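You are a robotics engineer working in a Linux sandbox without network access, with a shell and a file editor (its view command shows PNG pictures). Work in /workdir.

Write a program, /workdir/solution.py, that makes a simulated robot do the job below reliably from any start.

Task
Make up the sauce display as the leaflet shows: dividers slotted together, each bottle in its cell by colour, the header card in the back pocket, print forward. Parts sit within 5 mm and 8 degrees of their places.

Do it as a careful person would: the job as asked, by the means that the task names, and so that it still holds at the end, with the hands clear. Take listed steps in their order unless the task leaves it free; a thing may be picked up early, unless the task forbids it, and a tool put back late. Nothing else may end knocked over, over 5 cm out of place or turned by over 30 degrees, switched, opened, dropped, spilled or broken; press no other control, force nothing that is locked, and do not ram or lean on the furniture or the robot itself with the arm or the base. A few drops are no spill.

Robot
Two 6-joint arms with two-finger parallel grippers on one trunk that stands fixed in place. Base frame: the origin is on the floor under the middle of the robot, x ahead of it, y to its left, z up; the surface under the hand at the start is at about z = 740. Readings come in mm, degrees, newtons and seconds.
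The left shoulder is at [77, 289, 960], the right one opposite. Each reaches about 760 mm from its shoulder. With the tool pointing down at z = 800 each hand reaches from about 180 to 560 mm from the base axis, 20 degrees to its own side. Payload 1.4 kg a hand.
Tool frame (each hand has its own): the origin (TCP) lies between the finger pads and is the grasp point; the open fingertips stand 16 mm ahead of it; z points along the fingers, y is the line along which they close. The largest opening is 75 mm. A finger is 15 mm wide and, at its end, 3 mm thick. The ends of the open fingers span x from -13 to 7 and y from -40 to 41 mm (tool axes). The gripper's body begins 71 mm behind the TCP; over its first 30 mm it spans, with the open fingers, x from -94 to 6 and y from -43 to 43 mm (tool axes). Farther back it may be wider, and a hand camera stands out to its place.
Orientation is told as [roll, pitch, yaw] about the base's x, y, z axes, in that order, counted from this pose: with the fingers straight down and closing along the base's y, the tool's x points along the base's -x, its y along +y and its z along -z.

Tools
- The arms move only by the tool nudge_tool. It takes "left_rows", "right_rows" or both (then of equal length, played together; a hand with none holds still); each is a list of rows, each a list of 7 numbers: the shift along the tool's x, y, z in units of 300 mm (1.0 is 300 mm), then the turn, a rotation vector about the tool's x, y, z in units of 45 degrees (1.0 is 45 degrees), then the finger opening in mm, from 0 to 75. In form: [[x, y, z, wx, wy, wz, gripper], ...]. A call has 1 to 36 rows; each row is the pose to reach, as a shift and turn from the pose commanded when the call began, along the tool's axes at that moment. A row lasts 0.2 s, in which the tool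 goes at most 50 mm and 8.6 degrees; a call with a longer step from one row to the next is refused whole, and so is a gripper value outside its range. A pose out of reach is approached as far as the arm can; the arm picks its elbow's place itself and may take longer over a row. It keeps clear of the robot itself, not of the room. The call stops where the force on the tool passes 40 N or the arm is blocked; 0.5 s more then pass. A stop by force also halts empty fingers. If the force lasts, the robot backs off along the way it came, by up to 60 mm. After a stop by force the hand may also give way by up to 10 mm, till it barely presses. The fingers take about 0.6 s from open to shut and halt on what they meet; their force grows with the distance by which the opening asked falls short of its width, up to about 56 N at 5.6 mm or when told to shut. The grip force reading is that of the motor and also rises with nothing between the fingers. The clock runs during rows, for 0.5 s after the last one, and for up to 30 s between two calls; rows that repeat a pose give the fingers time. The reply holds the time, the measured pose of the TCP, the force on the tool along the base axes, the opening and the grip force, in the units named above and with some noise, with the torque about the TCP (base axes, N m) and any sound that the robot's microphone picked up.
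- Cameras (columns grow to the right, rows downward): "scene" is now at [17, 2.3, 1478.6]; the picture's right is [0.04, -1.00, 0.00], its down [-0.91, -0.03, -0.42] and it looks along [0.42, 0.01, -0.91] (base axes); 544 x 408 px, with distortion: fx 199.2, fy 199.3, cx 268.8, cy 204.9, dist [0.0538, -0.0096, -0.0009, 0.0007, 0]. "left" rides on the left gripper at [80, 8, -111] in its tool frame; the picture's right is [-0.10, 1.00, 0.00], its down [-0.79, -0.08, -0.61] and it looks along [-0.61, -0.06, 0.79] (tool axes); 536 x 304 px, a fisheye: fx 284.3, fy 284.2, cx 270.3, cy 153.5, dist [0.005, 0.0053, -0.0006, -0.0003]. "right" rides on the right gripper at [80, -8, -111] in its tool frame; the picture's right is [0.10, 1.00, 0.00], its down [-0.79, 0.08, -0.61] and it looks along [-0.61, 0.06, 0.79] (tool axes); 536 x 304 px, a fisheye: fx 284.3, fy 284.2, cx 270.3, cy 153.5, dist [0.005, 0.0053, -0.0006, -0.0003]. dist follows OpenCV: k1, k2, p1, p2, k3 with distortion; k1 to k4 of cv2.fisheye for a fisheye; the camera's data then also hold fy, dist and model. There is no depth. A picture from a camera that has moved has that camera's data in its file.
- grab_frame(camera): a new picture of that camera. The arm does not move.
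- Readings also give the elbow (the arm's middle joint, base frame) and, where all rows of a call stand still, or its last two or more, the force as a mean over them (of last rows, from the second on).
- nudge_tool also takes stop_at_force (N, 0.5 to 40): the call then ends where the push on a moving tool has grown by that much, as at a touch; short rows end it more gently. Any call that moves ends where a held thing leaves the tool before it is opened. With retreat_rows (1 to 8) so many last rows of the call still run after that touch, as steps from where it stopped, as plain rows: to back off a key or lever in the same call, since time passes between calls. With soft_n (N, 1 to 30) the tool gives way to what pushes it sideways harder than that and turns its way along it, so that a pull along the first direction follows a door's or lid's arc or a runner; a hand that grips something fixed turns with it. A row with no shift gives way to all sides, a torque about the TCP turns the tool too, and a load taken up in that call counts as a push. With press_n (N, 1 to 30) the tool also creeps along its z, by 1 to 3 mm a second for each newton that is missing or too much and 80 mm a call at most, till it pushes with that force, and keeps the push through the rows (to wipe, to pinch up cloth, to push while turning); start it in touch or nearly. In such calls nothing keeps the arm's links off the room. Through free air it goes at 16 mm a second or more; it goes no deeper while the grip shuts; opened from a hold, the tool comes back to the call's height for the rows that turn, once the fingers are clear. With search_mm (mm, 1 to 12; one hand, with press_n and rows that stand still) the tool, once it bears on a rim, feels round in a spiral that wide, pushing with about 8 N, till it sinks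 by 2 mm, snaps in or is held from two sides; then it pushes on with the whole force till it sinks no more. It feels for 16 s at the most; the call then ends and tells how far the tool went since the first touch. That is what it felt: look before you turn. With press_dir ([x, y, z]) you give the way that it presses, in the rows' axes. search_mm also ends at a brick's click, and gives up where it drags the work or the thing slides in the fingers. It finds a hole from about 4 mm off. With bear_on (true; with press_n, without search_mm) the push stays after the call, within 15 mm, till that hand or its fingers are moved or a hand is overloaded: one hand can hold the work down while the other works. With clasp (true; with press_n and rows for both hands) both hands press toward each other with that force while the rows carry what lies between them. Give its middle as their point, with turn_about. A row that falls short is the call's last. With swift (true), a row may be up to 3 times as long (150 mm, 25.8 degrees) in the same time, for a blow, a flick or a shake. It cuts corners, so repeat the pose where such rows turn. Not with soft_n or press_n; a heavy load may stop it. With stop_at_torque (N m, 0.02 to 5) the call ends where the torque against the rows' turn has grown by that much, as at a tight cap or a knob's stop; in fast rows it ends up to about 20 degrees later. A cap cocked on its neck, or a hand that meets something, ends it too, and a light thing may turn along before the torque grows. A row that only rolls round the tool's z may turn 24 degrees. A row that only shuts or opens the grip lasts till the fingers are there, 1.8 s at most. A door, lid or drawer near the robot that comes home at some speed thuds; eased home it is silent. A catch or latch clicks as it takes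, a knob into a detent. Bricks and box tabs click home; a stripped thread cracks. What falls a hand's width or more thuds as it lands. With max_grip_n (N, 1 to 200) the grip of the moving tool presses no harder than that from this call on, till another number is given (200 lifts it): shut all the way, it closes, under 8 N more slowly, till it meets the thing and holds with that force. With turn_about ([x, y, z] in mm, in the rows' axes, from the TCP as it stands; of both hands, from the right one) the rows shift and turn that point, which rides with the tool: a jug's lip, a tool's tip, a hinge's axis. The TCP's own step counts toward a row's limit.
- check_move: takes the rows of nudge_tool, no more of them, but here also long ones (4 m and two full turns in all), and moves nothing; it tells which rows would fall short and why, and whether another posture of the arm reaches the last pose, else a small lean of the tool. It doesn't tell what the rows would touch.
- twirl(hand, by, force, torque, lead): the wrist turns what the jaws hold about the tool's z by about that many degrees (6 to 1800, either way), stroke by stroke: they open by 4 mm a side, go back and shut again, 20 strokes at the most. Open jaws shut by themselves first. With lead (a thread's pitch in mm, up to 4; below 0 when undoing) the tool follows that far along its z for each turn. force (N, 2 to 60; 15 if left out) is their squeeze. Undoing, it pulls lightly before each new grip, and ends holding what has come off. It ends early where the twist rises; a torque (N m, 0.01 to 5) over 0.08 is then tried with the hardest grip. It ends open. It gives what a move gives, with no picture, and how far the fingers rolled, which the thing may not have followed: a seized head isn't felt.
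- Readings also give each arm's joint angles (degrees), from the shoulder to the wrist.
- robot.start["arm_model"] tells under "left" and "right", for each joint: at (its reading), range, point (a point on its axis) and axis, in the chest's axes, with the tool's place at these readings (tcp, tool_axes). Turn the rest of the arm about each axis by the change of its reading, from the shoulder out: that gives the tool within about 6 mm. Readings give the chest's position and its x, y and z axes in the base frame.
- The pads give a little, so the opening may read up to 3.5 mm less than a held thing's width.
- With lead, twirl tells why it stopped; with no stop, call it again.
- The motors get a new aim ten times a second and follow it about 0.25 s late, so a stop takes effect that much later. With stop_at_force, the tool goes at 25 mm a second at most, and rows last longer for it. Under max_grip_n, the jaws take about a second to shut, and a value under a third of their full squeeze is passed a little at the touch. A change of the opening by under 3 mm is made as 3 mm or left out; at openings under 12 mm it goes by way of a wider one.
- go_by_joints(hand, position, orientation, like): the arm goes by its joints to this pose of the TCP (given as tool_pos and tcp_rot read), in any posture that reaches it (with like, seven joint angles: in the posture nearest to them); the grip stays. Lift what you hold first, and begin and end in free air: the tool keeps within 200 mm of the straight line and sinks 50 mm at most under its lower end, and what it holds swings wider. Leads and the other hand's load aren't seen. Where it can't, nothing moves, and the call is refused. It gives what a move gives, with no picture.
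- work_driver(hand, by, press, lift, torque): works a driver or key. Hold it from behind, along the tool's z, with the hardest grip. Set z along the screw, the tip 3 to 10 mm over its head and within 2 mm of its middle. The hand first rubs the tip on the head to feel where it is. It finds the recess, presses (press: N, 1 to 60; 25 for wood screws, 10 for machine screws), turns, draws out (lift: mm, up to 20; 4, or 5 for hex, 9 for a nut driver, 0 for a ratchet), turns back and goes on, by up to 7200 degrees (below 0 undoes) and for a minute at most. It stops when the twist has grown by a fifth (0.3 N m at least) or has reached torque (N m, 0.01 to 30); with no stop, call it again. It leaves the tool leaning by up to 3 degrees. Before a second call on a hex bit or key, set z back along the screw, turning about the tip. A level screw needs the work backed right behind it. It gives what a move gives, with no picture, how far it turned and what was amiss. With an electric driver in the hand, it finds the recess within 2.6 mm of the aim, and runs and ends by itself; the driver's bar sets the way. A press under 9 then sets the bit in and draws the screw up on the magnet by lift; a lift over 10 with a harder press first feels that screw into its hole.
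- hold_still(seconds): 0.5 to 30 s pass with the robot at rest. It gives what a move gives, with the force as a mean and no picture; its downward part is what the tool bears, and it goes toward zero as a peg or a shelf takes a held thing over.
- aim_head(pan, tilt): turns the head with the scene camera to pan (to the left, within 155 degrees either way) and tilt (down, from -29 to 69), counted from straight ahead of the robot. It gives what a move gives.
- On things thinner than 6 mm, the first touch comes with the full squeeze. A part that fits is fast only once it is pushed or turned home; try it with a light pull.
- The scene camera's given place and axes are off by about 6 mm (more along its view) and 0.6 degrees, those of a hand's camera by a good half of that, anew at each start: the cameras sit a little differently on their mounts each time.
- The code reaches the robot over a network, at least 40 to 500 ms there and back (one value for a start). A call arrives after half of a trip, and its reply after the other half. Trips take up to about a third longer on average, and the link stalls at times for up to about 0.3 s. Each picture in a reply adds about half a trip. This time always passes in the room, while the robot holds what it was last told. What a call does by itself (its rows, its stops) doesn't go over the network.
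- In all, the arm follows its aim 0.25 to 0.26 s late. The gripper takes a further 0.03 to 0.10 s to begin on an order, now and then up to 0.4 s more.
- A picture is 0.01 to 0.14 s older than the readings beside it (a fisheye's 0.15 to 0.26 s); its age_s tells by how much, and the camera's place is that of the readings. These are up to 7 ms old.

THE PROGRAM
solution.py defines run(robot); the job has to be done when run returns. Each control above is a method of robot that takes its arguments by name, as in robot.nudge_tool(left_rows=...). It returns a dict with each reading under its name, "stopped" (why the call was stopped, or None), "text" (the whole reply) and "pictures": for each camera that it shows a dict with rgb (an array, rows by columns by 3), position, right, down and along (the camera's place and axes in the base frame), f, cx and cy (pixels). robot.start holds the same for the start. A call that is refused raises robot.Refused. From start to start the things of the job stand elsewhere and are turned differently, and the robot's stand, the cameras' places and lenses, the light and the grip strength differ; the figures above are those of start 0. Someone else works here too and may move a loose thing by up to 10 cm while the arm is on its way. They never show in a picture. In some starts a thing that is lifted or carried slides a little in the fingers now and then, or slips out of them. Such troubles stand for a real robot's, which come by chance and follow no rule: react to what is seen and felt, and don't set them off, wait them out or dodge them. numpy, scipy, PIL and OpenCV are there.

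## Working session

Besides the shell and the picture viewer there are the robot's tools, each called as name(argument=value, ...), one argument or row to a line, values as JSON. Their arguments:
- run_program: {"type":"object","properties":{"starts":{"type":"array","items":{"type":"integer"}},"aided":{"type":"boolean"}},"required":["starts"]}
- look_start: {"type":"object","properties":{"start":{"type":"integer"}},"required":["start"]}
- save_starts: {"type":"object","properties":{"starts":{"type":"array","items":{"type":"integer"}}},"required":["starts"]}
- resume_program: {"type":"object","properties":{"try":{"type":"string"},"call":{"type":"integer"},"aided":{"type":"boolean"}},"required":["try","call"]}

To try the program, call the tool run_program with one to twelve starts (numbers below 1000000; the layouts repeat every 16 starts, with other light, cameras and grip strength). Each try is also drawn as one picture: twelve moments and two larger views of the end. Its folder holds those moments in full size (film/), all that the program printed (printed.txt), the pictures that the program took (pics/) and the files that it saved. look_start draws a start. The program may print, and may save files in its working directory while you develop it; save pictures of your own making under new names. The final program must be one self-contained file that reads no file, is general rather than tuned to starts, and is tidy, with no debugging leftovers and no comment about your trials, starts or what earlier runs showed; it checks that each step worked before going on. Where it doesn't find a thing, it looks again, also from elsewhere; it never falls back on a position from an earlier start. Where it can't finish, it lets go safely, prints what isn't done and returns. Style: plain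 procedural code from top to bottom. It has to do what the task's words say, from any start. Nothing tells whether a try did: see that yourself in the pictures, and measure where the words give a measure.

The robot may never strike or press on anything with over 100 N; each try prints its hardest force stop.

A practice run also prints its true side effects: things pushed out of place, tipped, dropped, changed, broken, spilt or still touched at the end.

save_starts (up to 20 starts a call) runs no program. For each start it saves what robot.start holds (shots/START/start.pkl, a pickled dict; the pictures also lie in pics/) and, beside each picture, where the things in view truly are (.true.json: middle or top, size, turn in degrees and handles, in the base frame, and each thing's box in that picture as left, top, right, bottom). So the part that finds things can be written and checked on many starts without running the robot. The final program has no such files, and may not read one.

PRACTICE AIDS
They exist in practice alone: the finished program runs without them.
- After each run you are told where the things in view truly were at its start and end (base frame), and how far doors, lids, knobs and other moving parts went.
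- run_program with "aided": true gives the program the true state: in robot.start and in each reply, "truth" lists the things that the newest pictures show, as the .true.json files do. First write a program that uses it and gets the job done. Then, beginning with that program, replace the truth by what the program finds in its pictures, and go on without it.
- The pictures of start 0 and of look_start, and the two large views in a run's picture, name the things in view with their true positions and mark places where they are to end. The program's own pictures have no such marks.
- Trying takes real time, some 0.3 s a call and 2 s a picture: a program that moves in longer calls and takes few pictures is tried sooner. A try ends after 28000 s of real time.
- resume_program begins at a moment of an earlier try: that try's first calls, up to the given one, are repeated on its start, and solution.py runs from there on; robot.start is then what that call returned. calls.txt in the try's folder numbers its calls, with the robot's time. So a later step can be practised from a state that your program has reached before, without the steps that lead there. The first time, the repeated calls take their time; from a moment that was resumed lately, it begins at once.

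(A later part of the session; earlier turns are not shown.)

View /workdir/tmp/a.png

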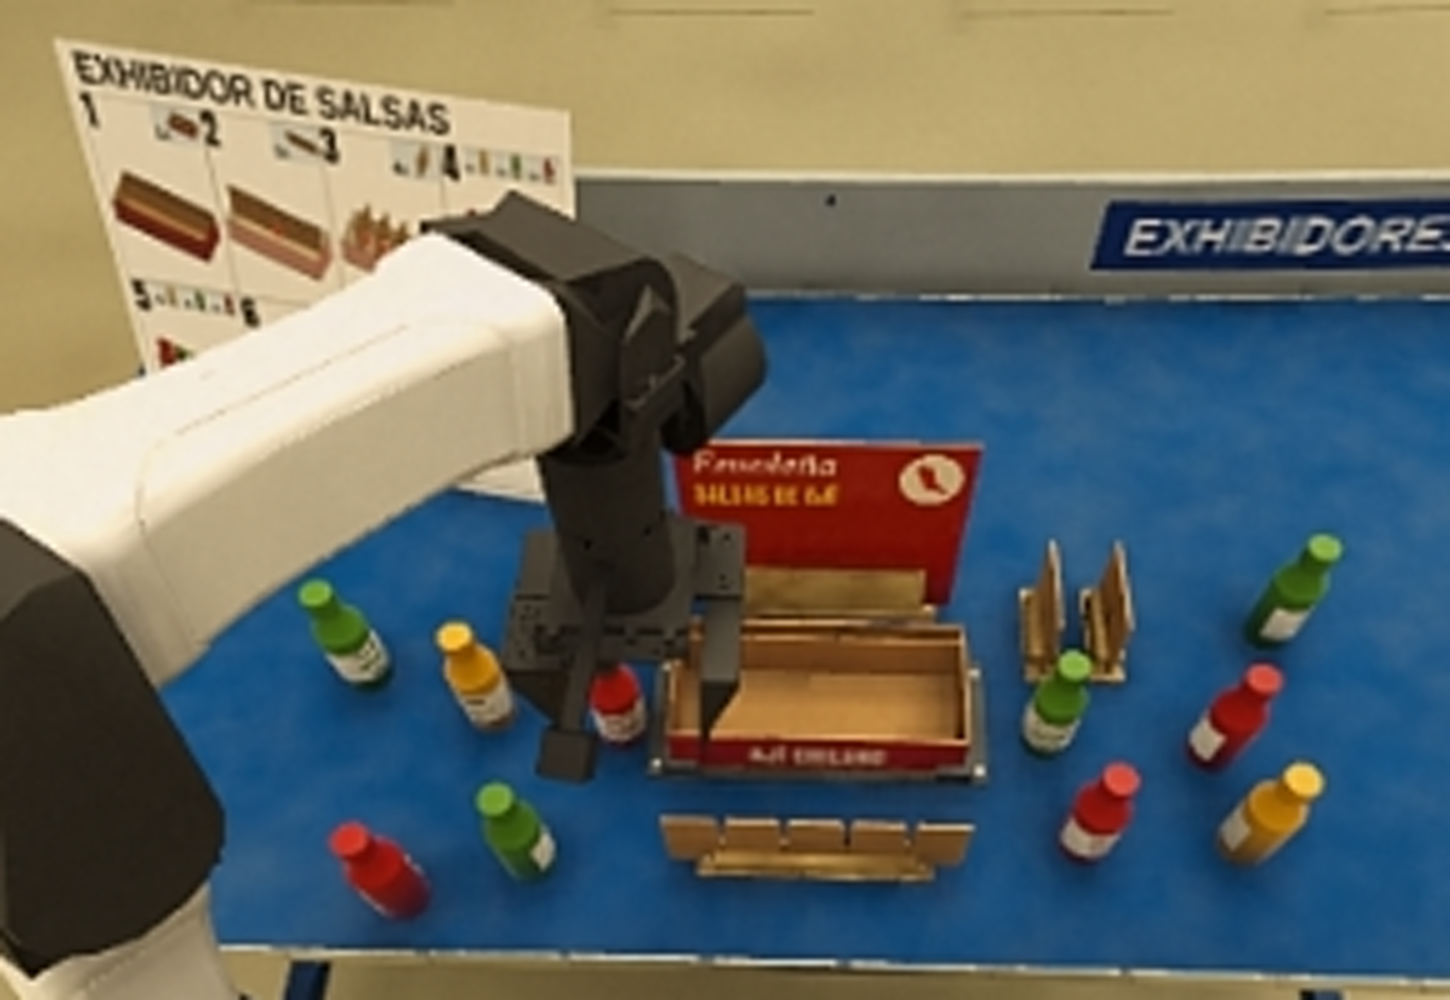

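View /workdir/tmp/b.png

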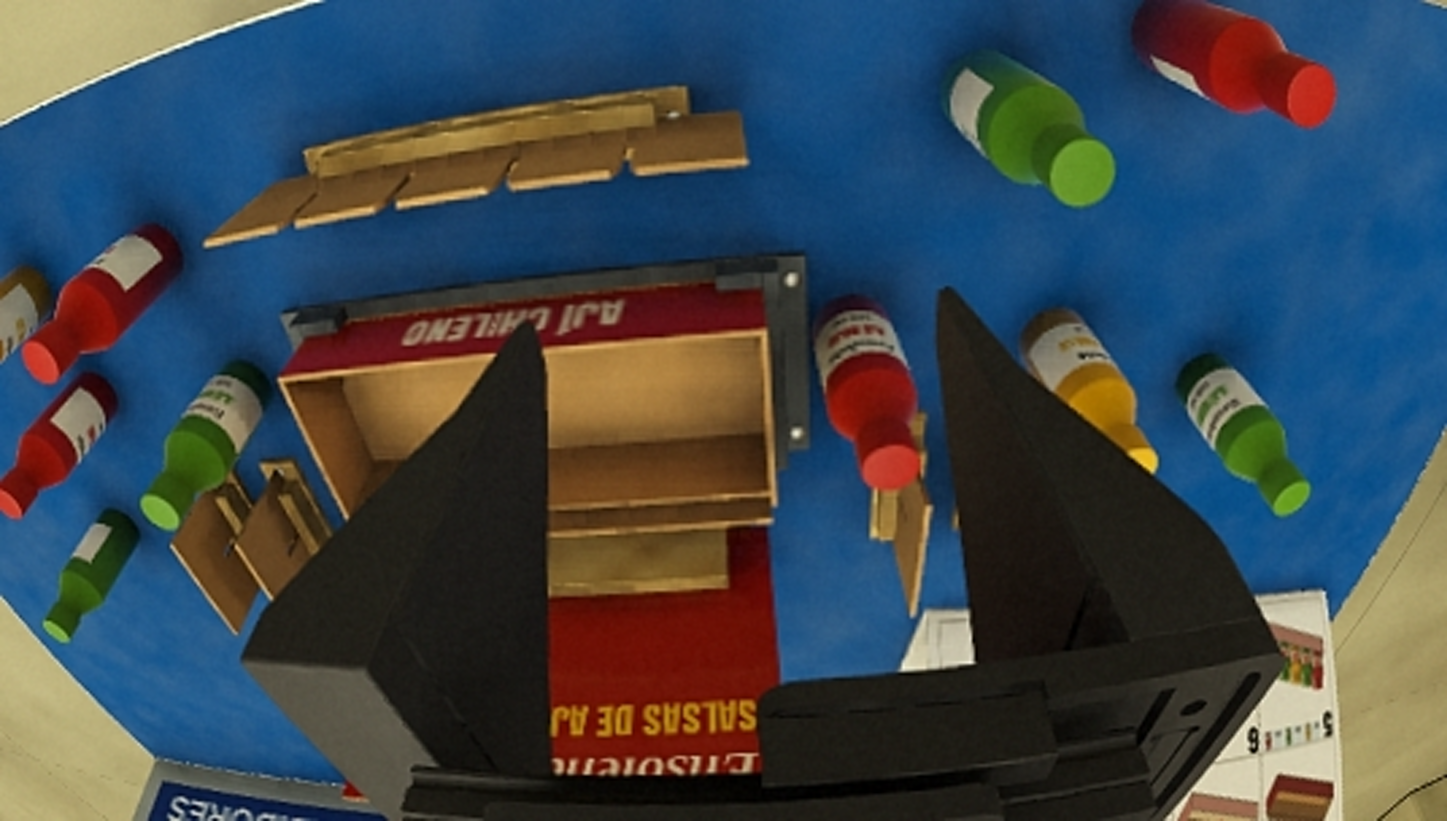

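```bash
cd /workdir; python3 - <<'E'
import cv2,numpy as np
ims=[cv2.imread(f'shots/{s}/pics/000_scene.png')[20:320,60:480] for s in range(16)]
cv2.imwrite('tmp/a.png',np.vstack([np.hstack(ims[i*4:i*4+4]) for i in range(4)]))
E
```

```text
(no output)
```

View /workdir/tmp/a.png

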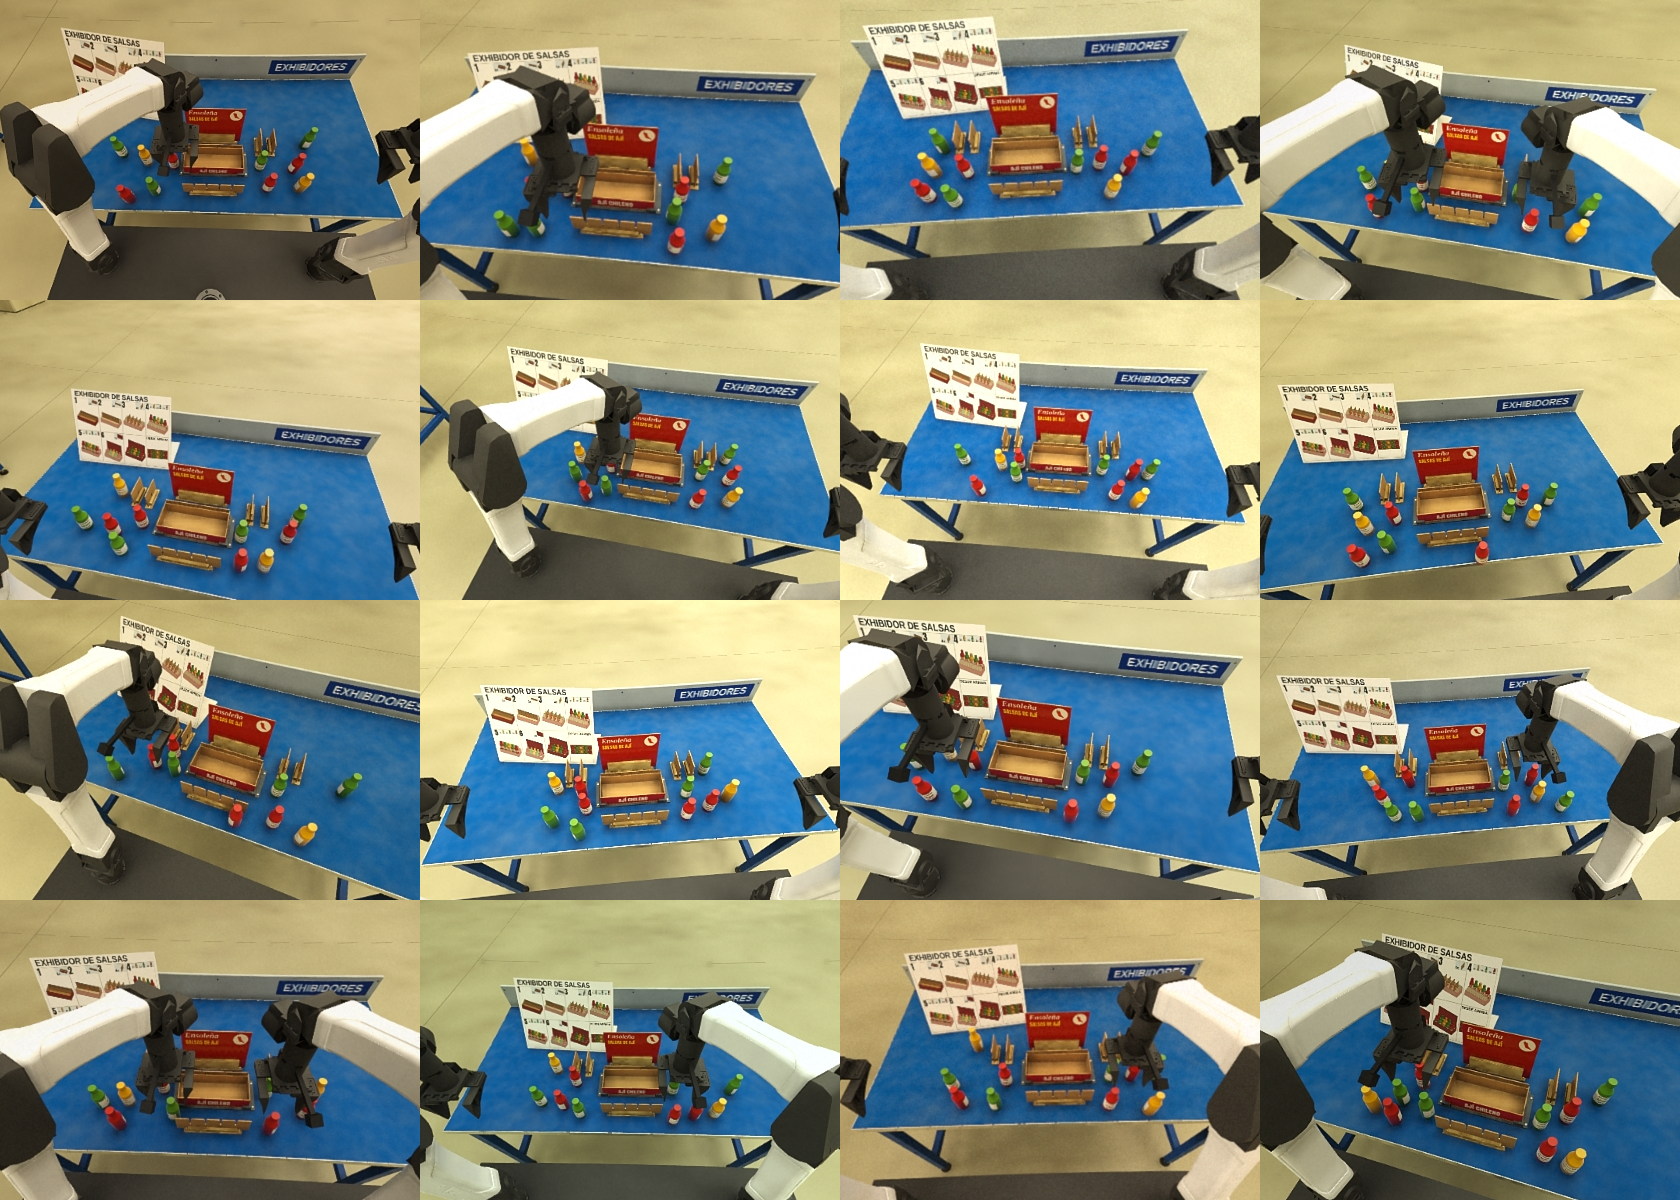

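```bash
cd /workdir; cat > lib0.py <<'E'
import numpy as np, cv2, pickle, time
from scipy.spatial.transform import Rotation as Rot
DOWN = np.diag([-1.0, 1.0, -1.0])
def rot_of(rpy):
    return Rot.from_euler('xyz', rpy, degrees=True).as_matrix() @ DOWN
class S: pass
G = S()
def pose(h, r=None):
    r = r or G.last
    return np.array(r[h+'_tool_pos'], float), rot_of(r[h+'_tcp_rot'])
def note(r):
    G.last = r
    return r
def rows_to(h, p, R, grip, step=45., turn=8., hold=0):
    p0, R0 = pose(h)
    d = R0.T @ (np.asarray(p, float) - p0)
    w = Rot.from_matrix(R0.T @ R).as_rotvec(degrees=True)
    n = int(max(1, np.ceil(np.linalg.norm(d)/step), np.ceil(np.linalg.norm(w)/turn)))
    rows = [list(d*k/n/300) + list(w*k/n/45) + [grip] for k in range(1, n+1)]
    return rows + [rows[-1]]*hold
def move(h, p, rpy, grip=75, step=45., hold=0, **kw):
    R = rot_of(rpy)
    r = note(G.robot.nudge_tool(**{h+'_rows': rows_to(h, p, R, grip, step, hold=hold)}, **kw))
    print(h, 'to', np.round(p,1), rpy, '->', r[h+'_tool_pos'], r[h+'_tcp_rot'], r[h+'_wrist_force'], r[h+'_finger_gap'], r['stopped'], list(r['pictures']), 't', r['clock'])
    return r
G.n = 0
def snap(cam, tag=''):
    r = G.robot.grab_frame(camera=cam)
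    G.n += 1
    pickle.dump(dict(reply=r, last={k: v for k, v in G.last.items() if k != 'pictures'}), open(f'snap_{G.n:03d}_{cam}{tag}.pkl', 'wb'))
    return r
E
cat lib0.py > solution.py; cat >> solution.py <<'E'
def run(robot):
    G.robot = robot; G.last = robot.start
    r = snap('scene'); print(r.keys()); print(r['text'])
    r = move('left', [400, 400, 1000], [0, 0, 0]); print(r['text'])
    move('left', [560, 400, 1000], [0, -20, 0]); snap('left')
    move('left', [640, 400, 1000], [0, -30, 0]); snap('left')
    move('left', [660, 400, 930], [0, -30, 0]); snap('left')
    move('left', [660, 480, 930], [0, -30, 0]); snap('left')
    move('left', [660, 320, 930], [0, -30, 0]); snap('left')
    move('left', [660, 320, 1020], [0, -30, 0]); snap('left')
    move('left', [660, 480, 1020], [0, -30, 0]); snap('left')
E
```

```text
(no output)
```

run_program(
  starts=[2],
  aided=true,
)

```text
start 2: the program ran to its end; ended at 8 s after 16 calls; force stops 0; side effects: none; picture: runs/003_start2/film.png
truly, at the start (base frame, mm): long divider middle [385.0, 50.0, 780.0], turned -90.0 degrees; short divider middle [610.0, 300.0, 780.0], turned 0.0 degrees; short divider middle [610.0, 245.0, 780.0], turned 0.0 degrees; short divider middle [610.0, -145.0, 780.0], turned 0.0 degrees; short divider middle [610.0, -200.0, 780.0], turned 0.0 degrees; header card middle [640.0, 50.0, 838.0], turned -90.0 degrees; red sauce bottle middle [383.0, 371.0, 796.0], turned -83.0 degrees; red sauce bottle middle [468.0, 256.0, 796.0], turned 14.0 degrees; green sauce bottle middle [360.0, 282.0, 796.0], turned -66.0 degrees; green sauce bottle middle [577.0, 353.0, 796.0], turned 152.0 degrees; yellow sauce bottle middle [365.0, -228.0, 796.0],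 turned -146.0 degrees; yellow sauce bottle middle [479.0, 370.0, 796.0], turned -160.0 degrees; green sauce bottle middle [466.0, -124.0, 796.0], turned -155.0 degrees; green sauce bottle middle [521.0, -388.0, 796.0], turned -145.0 degrees; red sauce bottle middle [475.0, -205.0, 796.0], turned -94.0 degrees; red sauce bottle middle [450.0, -297.0, 796.0], turned 116.0 degrees
truly, at the end (base frame, mm): long divider middle [385.0, 50.0, 780.0], turned -90.0 degrees; short divider middle [610.0, 300.0, 780.0], turned 0.0 degrees; short divider middle [610.0, 245.0, 780.0], turned 0.0 degrees; short divider middle [610.0, -145.0, 780.0], turned 0.0 degrees; short divider middle [610.0, -200.0, 780.0], turned 0.0 degrees; header card middle [640.0, 50.0, 838.0], turned -90.0 degrees; red sauce bottle middle [383.0, 371.0, 796.0], turned -83.0 degrees; red sauce bottle middle [468.0, 256.0, 796.0], turned 14.0 degrees; green sauce bottle middle [360.0, 282.0, 796.0], turned -66.0 degrees; green sauce bottle middle [577.0, 353.0, 796.0], turned 152.0 degrees; yellow sauce bottle middle [365.0, -228.0, 796.0], turned -146.0 degrees; yellow sauce bottle middle [479.0, 370.0, 796.0], turned -160.0 degrees; green sauce bottle middle [466.0, -124.0, 796.0], turned -155.0 degrees; green sauce bottle middle [521.0, -388.0, 796.0], turned -145.0 degrees; red sauce bottle middle [475.0, -205.0, 796.0], turned -94.0 degrees; red sauce bottle middle [450.0, -297.0, 796.0], turned 116.0 degrees
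dict_keys(['stopped', 'text', 'taken', 'truth', 'pictures'])
taken
left to [ 400  400 1000] [0, 0, 0] -> [398.8, 397.0, 999.8] [0.2, -0.4, 0.0] [-4.9, -2.0, -1.8] 74.9 None [] t 1.4
clock: 1.4
left_tool_pos: [398.8, 397.0, 999.8]
left_tcp_rot: [0.2, -0.4, 0.0]
left_wrist_force: [-4.9, -2.0, -1.8]
left_wrist_torque: [0.07, -0.04, -0.06]
left_finger_gap: 74.9
left_gripper_force: 0.1
left_joint angles: [-14.2, 28.4, 0.0, 64.4, 86.8, 90.1, -14.2]
left_elbow: [200.9, 336.0, 1192.1]
right_tool_pos: [274.9, -449.8, 972.5]
right_tcp_rot: [-0.9, 0.0, -0.1]
right_wrist_force: [0.2, 0.7, 0.0]
right_wrist_torque: [-0.02, -0.03, 0.01]
right_finger_gap: 74.9
right_gripper_force: 0.2
right_joint angles: [-29.6, 5.6, 0.0, 100.5, 73.6, 90.8, -29.4]
right_elbow: [100.0, -322.0, 1223.1]
left joints allow a turn about the tool's z of: [100.0, -140.0]
chest position: [-0.1, -0.1, 960.0]
chest axes: [[1.0, 0.0, 0.0], [0.0, 1.0, 0.0], [0.0, 0.0, 1.0]]
head pan, tilt: [-3.3, 61.9]
left to [ 560  400 1000] [0, -20, 0] -> [499.9, 402.6, 1000.9] [0.2, -12.9, -0.1] [-6.7, -1.0, -2.9] 74.9 None [] t 2.6
left to [ 640  400 1000] [0, -30, 0] -> [525.3, 402.4, 999.5] [0.6, -16.7, -0.2] [-6.0, 0.0, -1.9] 74.9 None [] t 3.4
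left to [660 400 930] [0, -30, 0] -> [557.9, 398.9, 974.5] [0.1, -19.8, -0.2] [0.2, 0.7, 0.5] 74.9 None [] t 4.5
left to [660 480 930] [0, -30, 0] -> [561.8, 400.7, 973.5] [0.1, -20.6, -0.1] [0.1, -0.3, 0.4] 74.9 None [] t 5.3
left to [660 320 930] [0, -30, 0] -> [585.9, 379.1, 960.9] [0.0, -23.5, -0.1] [-4.9, -0.2, -0.9] 74.9 None [] t 6.1
left to [ 660  320 1020] [0, -30, 0] -> [587.2, 377.7, 960.8] [0.0, -23.6, -0.1] [-1.2, 0.2, 0.4] 74.9 None [] t 7.0
left to [ 660  480 1020] [0, -30, 0] -> [587.6, 378.7, 957.7] [-0.1, -23.5, 0.0] [1.1, 1.0, -0.2] 74.9 None [] t 7.8
```

```bash
cd /workdir; ls -R runs/003_start2 | head -80; cat runs/003_start2/calls.txt; python3 - <<'E'
import pickle,glob
for f in sorted(glob.glob('runs/003_start2/**/snap*.pkl',recursive=True))[1:4]:
    d=pickle.load(open(f,'rb'))
    print(f); print(d['last']['text']); print(d['last'].keys()); print(d['reply']['taken']); print({k:v for k,v in d['reply']['pictures']['left'].items() if k!='rgb'}); print(d['reply']['truth'])
E
```

```text
runs/003_start2:
calls.txt
film
film.png
pics
printed.txt
snap_001_scene.pkl
snap_002_left.pkl
snap_003_left.pkl
snap_004_left.pkl
snap_005_left.pkl
snap_006_left.pkl
snap_007_left.pkl
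snap_008_left.pkl
solution.py

runs/003_start2/film:
00_0s.png
01_0s.png
02_0s.png
03_0s.png
04_0s.png
05_0s.png
06_5s.png
07_5s.png
08_5s.png
09_5s.png
10_8s.png
11_8s.png

runs/003_start2/pics:
000_left.json
000_left.png
000_right.json
000_right.png
000_scene.json
000_scene.png
001_scene.json
001_scene.png
004_left.json
004_left.png
006_left.json
006_left.png
008_left.json
008_left.png
011_left.json
011_left.png
013_left.json
013_left.png
015_left.json
015_left.png
017_left.json
017_left.png
1 0.1 s grab_frame
2 1.4 s nudge_tool
3 2.6 s nudge_tool
4 2.6 s grab_frame
5 3.4 s nudge_tool
6 3.5 s grab_frame
7 4.5 s nudge_tool
8 4.5 s grab_frame
9 5.3 s nudge_tool
10 5.3 s grab_frame
11 6.1 s nudge_tool
12 6.2 s grab_frame
13 7.0 s nudge_tool
14 7.0 s grab_frame
15 7.8 s nudge_tool
16 7.9 s grab_frame
runs/003_start2/snap_002_left.pkl
clock: 2.6
left_tool_pos: [499.9, 402.6, 1000.9]
left_tcp_rot: [0.2, -12.9, -0.1]
left_wrist_force: [-6.7, -1.0, -2.9]
left_wrist_torque: [0.04, -0.06, 0.0]
left_finger_gap: 74.9
left_gripper_force: 0.1
left_joint angles: [-12.9, 46.3, 0.0, 33.4, 87.7, 87.3, -12.7]
left_elbow: [265.9, 347.1, 1141.9]
left hand out of reach, approached as far as the arm can: row 3 (row 3: joint 4 at its end (1 is at the shoulder); short by 21.0 mm and 2.0 degrees)
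right_tool_pos: [274.9, -449.7, 972.5]
right_tcp_rot: [-0.9, 0.0, -0.1]
right_wrist_force: [-0.1, 0.8, 0.1]
right_wrist_torque: [0.05, 0.01, 0.01]
right_finger_gap: 74.9
right_gripper_force: 0.0
right_joint angles: [-29.6, 5.6, 0.0, 100.5, 73.6, 90.8, -29.4]
right_elbow: [100.0, -322.0, 1223.1]
left joints allow a turn about the tool's z of: [100.0, -130.0]
chest position: [-0.1, -0.1, 960.0]
chest axes: [[1.0, 0.0, 0.0], [0.0, 1.0, 0.0], [0.0, 0.0, 1.0]]
head pan, tilt: [-3.3, 61.9]
dict_keys(['stopped', 'text', 'clock', 'left_tool_pos', 'left_tcp_rot', 'left_wrist_force', 'left_wrist_torque', 'left_finger_gap', 'left_gripper_force', 'left_joint angles', 'left_elbow', 'left hand out of reach, approached as far as the arm can', 'right_tool_pos', 'right_tcp_rot', 'right_wrist_force', 'right_wrist_torque', 'right_finger_gap', 'right_gripper_force', 'right_joint angles', 'right_elbow', "left joints allow a turn about the tool's z of", 'chest position', 'chest axes', 'head pan, tilt', 'truth'])

{'position': array([ 397.6,  409.5, 1091.2]), 'right': array([0.0953, 0.9951, 0.0232]), 'down': array([ 0.6306, -0.0783,  0.7722]), 'along': array([ 0.7703, -0.059 , -0.635 ]), 'f': 284.3, 'cx': 270.3, 'cy': 153.5, 'fy': 284.2, 'dist': array([ 0.005 ,  0.0053, -0.0006, -0.0003]), 'model': 'fisheye', 'age_s': 0.186}
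[{'name': 'long divider', 'centre': [385.0, 50.0, 780.0], 'size': [232.0, 3.0, 68.0], 'yaw': -90.0, 'tilt': 0, 'foot_top_z': [746.0, 814.0]}, {'name': 'short divider', 'centre': [610.0, 300.0, 780.0], 'size': [90.0, 3.0, 68.0], 'yaw': 0.0, 'tilt': 0, 'foot_top_z': [746.0, 814.0]}, {'name': 'short divider', 'centre': [610.0, 245.0, 780.0], 'size': [90.0, 3.0, 68.0], 'yaw': 0.0, 'tilt': 0, 'foot_top_z': [746.0, 814.0]}, {'name': 'short divider', 'centre': [610.0, -145.0, 780.0], 'size': [90.0, 3.0, 68.0], 'yaw': 0.0, 'tilt': 0, 'foot_top_z': [746.0, 814.0]}, {'name': 'short divider', 'centre': [610.0, -200.0, 780.0], 'size': [90.0, 3.0, 68.0], 'yaw': 0.0, 'tilt': 0, 'foot_top_z': [746.0, 814.0]}, {'name': 'header card', 'centre': [640.0, 50.0, 838.0], 'size': [231.0, 3.0, 185.0], 'yaw': -90.0, 'tilt': 0, 'foot_top_z': [746.0, 931.0]}, {'name': 'red sauce bottle', 'centre': [383.0, 371.0, 796.0], 'size': [41.0, 41.0, 112.0], 'yaw': -83.0, 'tilt': 0, 'foot_top_z': [740.0, 852.0]}, {'name': 'red sauce bottle', 'centre': [468.0, 256.0, 796.0], 'size': [41.0, 41.0, 112.0], 'yaw': 14.0, 'tilt': 0, 'foot_top_z': [740.0, 852.0]}, {'name': 'green sauce bottle', 'centre': [360.0, 282.0, 796.0], 'size': [41.0, 41.0, 112.0], 'yaw': -66.0, 'tilt': 0, 'foot_top_z': [740.0, 852.0]}, {'name': 'green sauce bottle', 'centre': [577.0, 353.0, 796.0], 'size': [41.0, 41.0, 112.0], 'yaw': 152.0, 'tilt': 0, 'foot_top_z': [740.0, 852.0]}, {'name': 'yellow sauce bottle', 'centre': [365.0, -228.0, 796.0], 'size': [41.0, 41.0, 112.0], 'yaw': -146.0, 'tilt': 0, 'foot_top_z': [740.0, 852.0]}, {'name': 'yellow sauce bottle', 'centre': [479.0, 370.0, 796.0], 'size': [41.0, 41.0, 112.0], 'yaw': -160.0, 'tilt': 0, 'foot_top_z': [740.0, 852.0]}, {'name': 'green sauce bottle', 'centre': [466.0, -124.0, 796.0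], 'size': [41.0, 41.0, 112.0], 'yaw': -155.0, 'tilt': 0, 'foot_top_z': [740.0, 852.0]}, {'name': 'green sauce bottle', 'centre': [521.0, -388.0, 796.0], 'size': [41.0, 41.0, 112.0], 'yaw': -145.0, 'tilt': 0, 'foot_top_z': [740.0, 852.0]}, {'name': 'red sauce bottle', 'centre': [475.0, -205.0, 796.0], 'size': [41.0, 41.0, 112.0], 'yaw': -94.0, 'tilt': 0, 'foot_top_z': [740.0, 852.0]}, {'name': 'red sauce bottle', 'centre': [450.0, -297.0, 796.0], 'size': [41.0, 41.0, 112.0], 'yaw': 116.0, 'tilt': 0, 'foot_top_z': [740.0, 852.0]}]
runs/003_start2/snap_003_left.pkl
clock: 3.4
left_tool_pos: [525.3, 402.4, 999.5]
left_tcp_rot: [0.6, -16.7, -0.2]
left_wrist_force: [-6.0, 0.0, -1.9]
left_wrist_torque: [0.05, -0.11, 0.01]
left_finger_gap: 74.9
left_gripper_force: 0.0
left_joint angles: [-12.3, 51.5, 0.0, 24.4, 87.6, 87.0, -12.0]
left_elbow: [281.0, 348.0, 1124.0]
left hand out of reach, approached as far as the arm can: row 1 (row 1: joint 4 at its end (1 is at the shoulder); short by 13.0 mm and 1.0 degrees)
right_tool_pos: [274.9, -449.7, 972.5]
right_tcp_rot: [-0.9, 0.0, -0.1]
right_wrist_force: [-0.3, -0.2, -0.2]
right_wrist_torque: [0.0, 0.02, 0.01]
right_finger_gap: 74.9
right_gripper_force: 0.0
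right_joint angles: [-29.6, 5.6, 0.0, 100.5, 73.6, 90.8, -29.4]
right_elbow: [100.0, -322.0, 1223.1]
left joints allow a turn about the tool's z of: [110.0, -130.0]
chest position: [-0.1, -0.1, 960.0]
chest axes: [[1.0, 0.0, 0.0], [0.0, 1.0, 0.0], [0.0, 0.0, 1.0]]
head pan, tilt: [-3.3, 61.9]
dict_keys(['stopped', 'text', 'clock', 'left_tool_pos', 'left_tcp_rot', 'left_wrist_force', 'left_wrist_torque', 'left_finger_gap', 'left_gripper_force', 'left_joint angles', 'left_elbow', 'left hand out of reach, approached as far as the arm can', 'right_tool_pos', 'right_tcp_rot', 'right_wrist_force', 'right_wrist_torque', 'right_finger_gap', 'right_gripper_force', 'right_joint angles', 'right_elbow', "left joints allow a turn about the tool's z of", 'chest position', 'chest axes', 'head pan, tilt', 'truth'])

{'position': array([ 417.2,  409.1, 1082.7]), 'right': array([0.0921, 0.9951, 0.0369]), 'down': array([ 0.5746, -0.0834,  0.8142]), 'along': array([ 0.8132, -0.0537, -0.5795]), 'f': 284.3, 'cx': 270.3, 'cy': 153.5, 'fy': 284.2, 'dist': array([ 0.005 ,  0.0053, -0.0006, -0.0003]), 'model': 'fisheye', 'age_s': 0.172}
[{'name': 'long divider', 'centre': [385.0, 50.0, 780.0], 'size': [232.0, 3.0, 68.0], 'yaw': -90.0, 'tilt': 0, 'foot_top_z': [746.0, 814.0]}, {'name': 'short divider', 'centre': [610.0, 300.0, 780.0], 'size': [90.0, 3.0, 68.0], 'yaw': 0.0, 'tilt': 0, 'foot_top_z': [746.0, 814.0]}, {'name': 'short divider', 'centre': [610.0, 245.0, 780.0], 'size': [90.0, 3.0, 68.0], 'yaw': 0.0, 'tilt': 0, 'foot_top_z': [746.0, 814.0]}, {'name': 'short divider', 'centre': [610.0, -145.0, 780.0], 'size': [90.0, 3.0, 68.0], 'yaw': 0.0, 'tilt': 0, 'foot_top_z': [746.0, 814.0]}, {'name': 'short divider', 'centre': [610.0, -200.0, 780.0], 'size': [90.0, 3.0, 68.0], 'yaw': 0.0, 'tilt': 0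, 'foot_top_z': [746.0, 814.0]}, {'name': 'header card', 'centre': [640.0, 50.0, 838.0], 'size': [231.0, 3.0, 185.0], 'yaw': -90.0, 'tilt': 0, 'foot_top_z': [746.0, 931.0]}, {'name': 'red sauce bottle', 'centre': [383.0, 371.0, 796.0], 'size': [41.0, 41.0, 112.0], 'yaw': -83.0, 'tilt': 0, 'foot_top_z': [740.0, 852.0]}, {'name': 'red sauce bottle', 'centre': [468.0, 256.0, 796.0], 'size': [41.0, 41.0, 112.0], 'yaw': 14.0, 'tilt': 0, 'foot_top_z': [740.0, 852.0]}, {'name': 'green sauce bottle', 'centre': [360.0, 282.0, 796.0], 'size': [41.0, 41.0, 112.0], 'yaw': -66.0, 'tilt': 0, 'foot_top_z': [740.0, 852.0]}, {'name': 'green sauce bottle', 'centre': [577.0, 353.0, 796.0], 'size': [41.0, 41.0, 112.0], 'yaw': 152.0, 'tilt': 0, 'foot_top_z': [740.0, 852.0]}, {'name': 'yellow sauce bottle', 'centre': [365.0, -228.0, 796.0], 'size': [41.0, 41.0, 112.0], 'yaw': -146.0, 'tilt': 0, 'foot_top_z': [740.0, 852.0]}, {'name': 'yellow sauce bottle', 'centre': [479.0, 370.0, 796.0], 'size': [41.0, 41.0, 112.0], 'yaw': -160.0, 'tilt': 0, 'foot_top_z': [740.0, 852.0]}, {'name': 'green sauce bottle', 'centre': [466.0, -124.0, 796.0], 'size': [41.0, 41.0, 112.0], 'yaw': -155.0, 'tilt': 0, 'foot_top_z': [740.0, 852.0]}, {'name': 'green sauce bottle', 'centre': [521.0, -388.0, 796.0], 'size': [41.0, 41.0, 112.0], 'yaw': -145.0, 'tilt': 0, 'foot_top_z': [740.0, 852.0]}, {'name': 'red sauce bottle', 'centre': [475.0, -205.0, 796.0], 'size': [41.0, 41.0, 112.0], 'yaw': -94.0, 'tilt': 0, 'foot_top_z': [740.0, 852.0]}, {'name': 'red sauce bottle', 'centre': [450.0, -297.0, 796.0], 'size': [41.0, 41.0, 112.0], 'yaw': 116.0, 'tilt': 0, 'foot_top_z': [740.0, 852.0]}]
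runs/003_start2/snap_004_left.pkl
clock: 4.5
left_tool_pos: [557.9, 398.9, 974.5]
left_tcp_rot: [0.1, -19.8, -0.2]
left_wrist_force: [0.2, 0.7, 0.5]
left_wrist_torque: [-0.01, 0.03, -0.01]
left_finger_gap: 74.9
left_gripper_force: 0.1
left_joint angles: [-11.6, 58.8, 0.0, 16.8, 85.0, 86.1, -11.0]
left_elbow: [301.0, 348.9, 1097.0]
left hand out of reach, approached as far as the arm can: row 2 (row 2: the arm can't take that pose from this posture; short by 28.0 mm and 2.0 degrees)
right_tool_pos: [274.9, -449.7, 972.5]
right_tcp_rot: [-0.9, 0.0, -0.1]
right_wrist_force: [-0.3, 0.5, 0.5]
right_wrist_torque: [0.0, -0.01, 0.04]
right_finger_gap: 74.9
right_gripper_force: 0.1
right_joint angles: [-29.6, 5.6, 0.0, 100.5, 73.6, 90.8, -29.4]
right_elbow: [100.0, -322.0, 1223.1]
left joints allow a turn about the tool's z of: [110.0, -130.0]
chest position: [-0.1, -0.1, 960.0]
chest axes: [[1.0, 0.0, 0.0], [0.0, 1.0, 0.0], [0.0, 0.0, 1.0]]
head pan, tilt: [-3.3, 61.9]
dict_keys(['stopped', 'text', 'clock', 'left_tool_pos', 'left_tcp_rot', 'left_wrist_force', 'left_wrist_torque', 'left_finger_gap', 'left_gripper_force', 'left_joint angles', 'left_elbow', 'left hand out of reach, approached as far as the arm can', 'right_tool_pos', 'right_tcp_rot', 'right_wrist_force', 'right_wrist_torque', 'right_finger_gap', 'right_gripper_force', 'right_joint angles', 'right_elbow', "left joints allow a turn about the tool's z of", 'chest position', 'chest axes', 'head pan, tilt', 'truth'])

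{'position': array([ 445.4,  406.1, 1051.5]), 'right': array([0.0928, 0.9952, 0.0323]), 'down': array([ 0.5326, -0.077 ,  0.8429]), 'along': array([ 0.8413, -0.061 , -0.5371]), 'f': 284.3, 'cx': 270.3, 'cy': 153.5, 'fy': 284.2, 'dist': array([ 0.005 ,  0.0053, -0.0006, -0.0003]), 'model': 'fisheye', 'age_s': 0.171}
[{'name': 'long divider', 'centre': [385.0, 50.0, 780.0], 'size': [232.0, 3.0, 68.0], 'yaw': -90.0, 'tilt': 0, 'foot_top_z': [746.0, 814.0]}, {'name': 'short divider', 'centre': [610.0, 300.0, 780.0], 'size': [90.0, 3.0, 68.0], 'yaw': 0.0, 'tilt': 0, 'foot_top_z': [746.0, 814.0]}, {'name': 'short divider', 'centre': [610.0, 245.0, 780.0], 'size': [90.0, 3.0, 68.0], 'yaw': 0.0, 'tilt': 0, 'foot_top_z': [746.0, 814.0]}, {'name': 'short divider', 'centre': [610.0, -145.0, 780.0], 'size': [90.0, 3.0, 68.0], 'yaw': 0.0, 'tilt': 0, 'foot_top_z': [746.0, 814.0]}, {'name': 'short divider', 'centre': [610.0, -200.0, 780.0], 'size': [90.0, 3.0, 68.0], 'yaw': 0.0, 'tilt': 0, 'foot_top_z': [746.0, 814.0]}, {'name': 'header card', 'centre': [640.0, 50.0, 838.0], 'size': [231.0, 3.0, 185.0], 'yaw': -90.0, 'tilt': 0, 'foot_top_z': [746.0, 931.0]}, {'name': 'red sauce bottle', 'centre': [383.0, 371.0, 796.0], 'size': [41.0, 41.0, 112.0], 'yaw': -83.0, 'tilt': 0, 'foot_top_z': [740.0, 852.0]}, {'name': 'red sauce bottle', 'centre': [468.0, 256.0, 796.0], 'size': [41.0, 41.0, 112.0], 'yaw': 14.0, 'tilt': 0, 'foot_top_z': [740.0, 852.0]}, {'name': 'green sauce bottle', 'centre': [360.0, 282.0, 796.0], 'size': [41.0, 41.0, 112.0], 'yaw': -66.0, 'tilt': 0, 'foot_top_z': [740.0, 852.0]}, {'name': 'green sauce bottle', 'centre': [577.0, 353.0, 796.0], 'size': [41.0, 41.0, 112.0], 'yaw': 152.0, 'tilt': 0, 'foot_top_z': [740.0, 852.0]}, {'name': 'yellow sauce bottle', 'centre': [365.0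, -228.0, 796.0], 'size': [41.0, 41.0, 112.0], 'yaw': -146.0, 'tilt': 0, 'foot_top_z': [740.0, 852.0]}, {'name': 'yellow sauce bottle', 'centre': [479.0, 370.0, 796.0], 'size': [41.0, 41.0, 112.0], 'yaw': -160.0, 'tilt': 0, 'foot_top_z': [740.0, 852.0]}, {'name': 'green sauce bottle', 'centre': [466.0, -124.0, 796.0], 'size': [41.0, 41.0, 112.0], 'yaw': -155.0, 'tilt': 0, 'foot_top_z': [740.0, 852.0]}, {'name': 'green sauce bottle', 'centre': [521.0, -388.0, 796.0], 'size': [41.0, 41.0, 112.0], 'yaw': -145.0, 'tilt': 0, 'foot_top_z': [740.0, 852.0]}, {'name': 'red sauce bottle', 'centre': [475.0, -205.0, 796.0], 'size': [41.0, 41.0, 112.0], 'yaw': -94.0, 'tilt': 0, 'foot_top_z': [740.0, 852.0]}, {'name': 'red sauce bottle', 'centre': [450.0, -297.0, 796.0], 'size': [41.0, 41.0, 112.0], 'yaw': 116.0, 'tilt': 0, 'foot_top_z': [740.0, 852.0]}]
```

View /workdir/runs/003_start2/film.png

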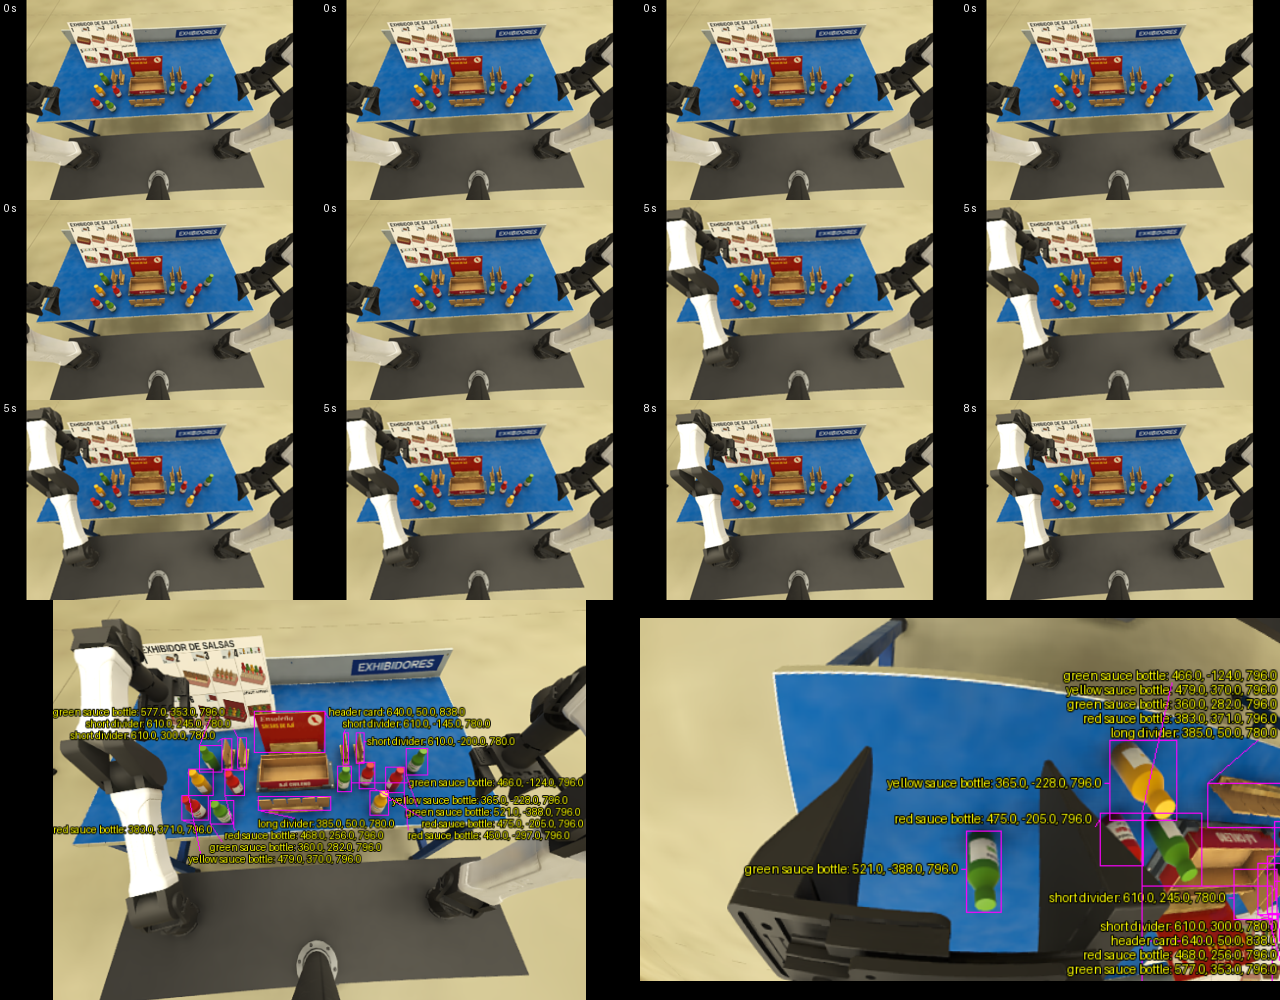

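```bash
cd /workdir; python3 - <<'E'
import cv2,numpy as np
a=[cv2.rotate(cv2.imread(f'runs/003_start2/pics/{n}_left.png'),cv2.ROTATE_180) for n in ['008','017']]
cv2.imwrite('tmp/a.png',cv2.resize(np.vstack(a),None,fx=2,fy=2,interpolation=cv2.INTER_CUBIC))
E
```

```text
(no output)
```

View /workdir/tmp/a.png

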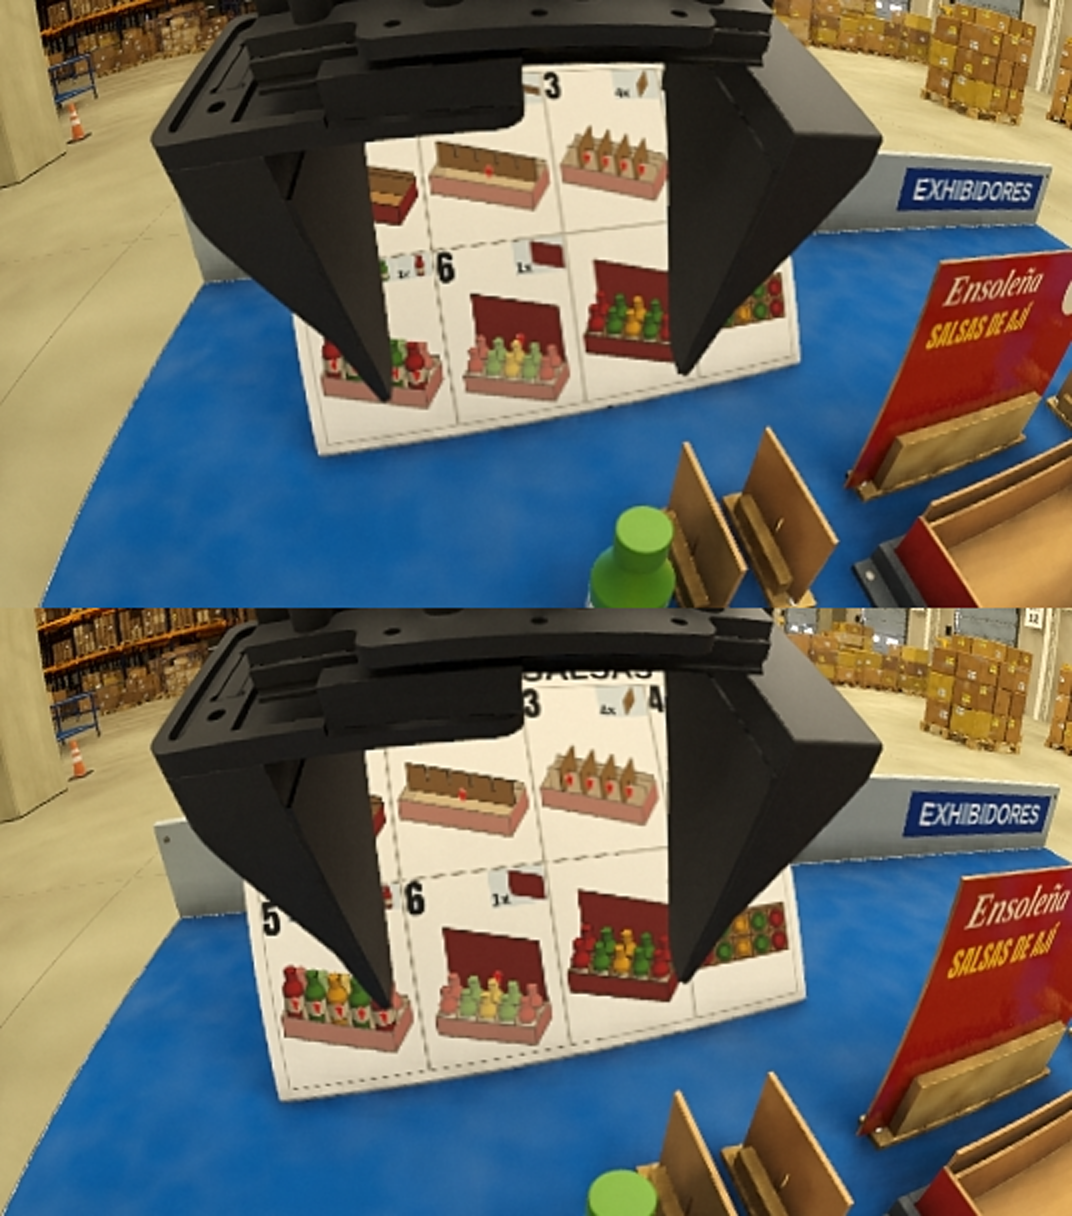

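```bash
cd /workdir; cat > kin.py <<'E'
import numpy as np, pickle
from scipy.spatial.transform import Rotation as Rot
DOWN = np.diag([-1.0, 1.0, -1.0])
def rot_of(rpy):
    return Rot.from_euler('xyz', rpy, degrees=True).as_matrix() @ DOWN
def rodr(a, t):
    K = np.array([[0, -a[2], a[1]], [a[2], 0, -a[0]], [-a[1], a[0], 0]])
    return np.eye(3) + np.sin(t)*K + (1-np.cos(t))*K@K
J6=[0,1,3,4,5,6]
class Arm:
    def __init__(s, start, h):
        m = start['arm_model'][h]
        s.c = np.array([0,0,960.])
        s.at = np.array(m['at'])[J6]; s.rng = np.array(m['range'])[J6]
        s.pt = np.array(m['point'])[J6] + s.c; s.ax = np.array(m['axis'])[J6]
        s.ax /= np.linalg.norm(s.ax,axis=1)[:,None]
        s.tcp = np.array(m['tcp']) + s.c
        U,_,V = np.linalg.svd(np.array(m['tool_axes']).T); s.R = U@V
    def fk(s, q, full=False):
        R = np.eye(3); t = np.zeros(3); P=[]; A=[]
        for i in range(6):
            P.append(R@s.pt[i]+t); A.append(R@s.ax[i])
            r = rodr(s.ax[i], np.radians(q[i]-s.at[i]))
            t = t + R@(s.pt[i]-r@s.pt[i]); R = R@r
        p = R@s.tcp+t
        if full: return p, R@s.R, np.array(P), np.array(A)
        return p, R@s.R
    def ik(s, p, R, q0=None, it=60, margin=0):
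        q = np.array(s.at if q0 is None else q0, float)
        for _ in range(it):
            p1,R1,P,A = s.fk(q,True)
            e = np.r_[p-p1, 200*Rot.from_matrix(R@R1.T).as_rotvec()]
            if np.linalg.norm(e)<0.05: break
            J = np.vstack([np.cross(A,p1-P).T, 200*A.T])
            free=np.ones(6,bool)
            for _ in range(3):
                Jf=J*free
                dq = np.degrees(np.linalg.solve(Jf.T@Jf+25*np.eye(6), Jf.T@e))
                bad=((q<=s.rng[:,0]+margin+1e-6)&(dq<0))|((q>=s.rng[:,1]-margin-1e-6)&(dq>0))
                if not (bad&free).any(): break
                free&=~bad
            dq *= min(1, 20/ (np.abs(dq).max()+1e-9))
            q = np.clip(q+dq, s.rng[:,0]+margin, s.rng[:,1]-margin)
        return q, np.linalg.norm(e)
E
python3 - <<'E'
from kin import *
import glob
np.set_printoptions(precision=1,suppress=True,linewidth=150)
st=pickle.load(open('shots/2/start.pkl','rb'))
L=Arm(st,'left');Rr=Arm(st,'right')
for f in sorted(glob.glob('runs/003_start2/snap*.pkl'))[:4]:
    d=pickle.load(open(f,'rb'))['last']
    p,R=L.fk(np.array(d['left_joint angles'])[J6]); print(p-d['left_tool_pos'],Rot.from_matrix(R@rot_of(d['left_tcp_rot']).T).as_rotvec(degrees=True))
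for A in (L,Rr):
  p,R,P,Ax=A.fk([0,0,90,0,90,0],True); print(p,'\n',R,'\n',P,'\n',Ax)
# radial reach by pitch and height
for z in (800,840,880,920,960,1000,1040):
    o=[]
    for pitch in (0,-10,-20,-30,-45,-60,-75,-90):
        ok=[x for x in range(200,860,10) if L.ik(np.array([x,300,z]),rot_of([0,pitch,0]),[0,30,70,60,90,0],it=30)[1]<1]
        o.append(f'{pitch}:{min(ok)}-{max(ok)}' if ok else f'{pitch}:none')
    print(z,*o)
E
```

```text
[-0.1  0.2 -0.2] [-0.  0. -0.]
[0.  0.  0.2] [-0.  0. -0.]
[ 0.3 -0.4 -0.2] [-0. -0. -0.]
[-0.4  0.2  0.1] [-0.1  0.   0.1]
[ 565.3  300.  1239.9] 
 [[-0.  0.  1.]
 [ 0.  1. -0.]
 [-1.  0. -0.]] 
 [[  60.   300.   919.1]
 [  80.   300.   960. ]
 [  80.   299.9 1224. ]
 [ 325.   300.  1283.9]
 [ 399.   300.  1323.4]
 [ 434.3  300.  1283.9]] 
 [[ 0.  0. -1.]
 [ 0.  1.  0.]
 [ 0.  1. -0.]
 [ 0.  1.  0.]
 [ 0. -0.  1.]
 [-1.  0.  0.]]
[ 565.4 -300.1 1240. ] 
 [[ 0.  0.  1.]
 [-0.  1. -0.]
 [-1. -0.  0.]] 
 [[  60.  -300.   919.1]
 [  80.  -299.9  960. ]
 [  80.  -300.  1224.1]
 [ 325.  -300.  1284. ]
 [ 399.  -300.  1323.5]
 [ 434.3 -300.  1284. ]] 
 [[ 0.  0.  1.]
 [ 0.  1.  0.]
 [ 0.  1. -0.]
 [ 0.  1. -0.]
 [-0.  0. -1.]
 [ 1. -0.  0.]]
800 0:200-540 -10:200-580 -20:200-630 -30:210-670 -45:300-730 -60:350-780 -75:480-810 -90:620-820
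840 0:200-530 -10:200-580 -20:200-620 -30:200-660 -45:240-730 -60:350-780 -75:420-810 -90:600-830
880 0:200-520 -10:200-560 -20:200-610 -30:200-650 -45:200-720 -60:300-770 -75:390-810 -90:550-830
920 0:200-500 -10:200-550 -20:200-590 -30:200-640 -45:200-710 -60:230-760 -75:360-810 -90:480-830
960 0:200-460 -10:200-530 -20:200-570 -30:200-620 -45:200-690 -60:210-750 -75:210-800 -90:400-830
1000 0:200-410 -10:200-490 -20:200-550 -30:200-600 -45:200-670 -60:200-740 -75:210-790 -90:300-830
1040 0:none -10:200-440 -20:200-520 -30:200-570 -45:200-650 -60:200-720 -75:210-780 -90:280-820
```

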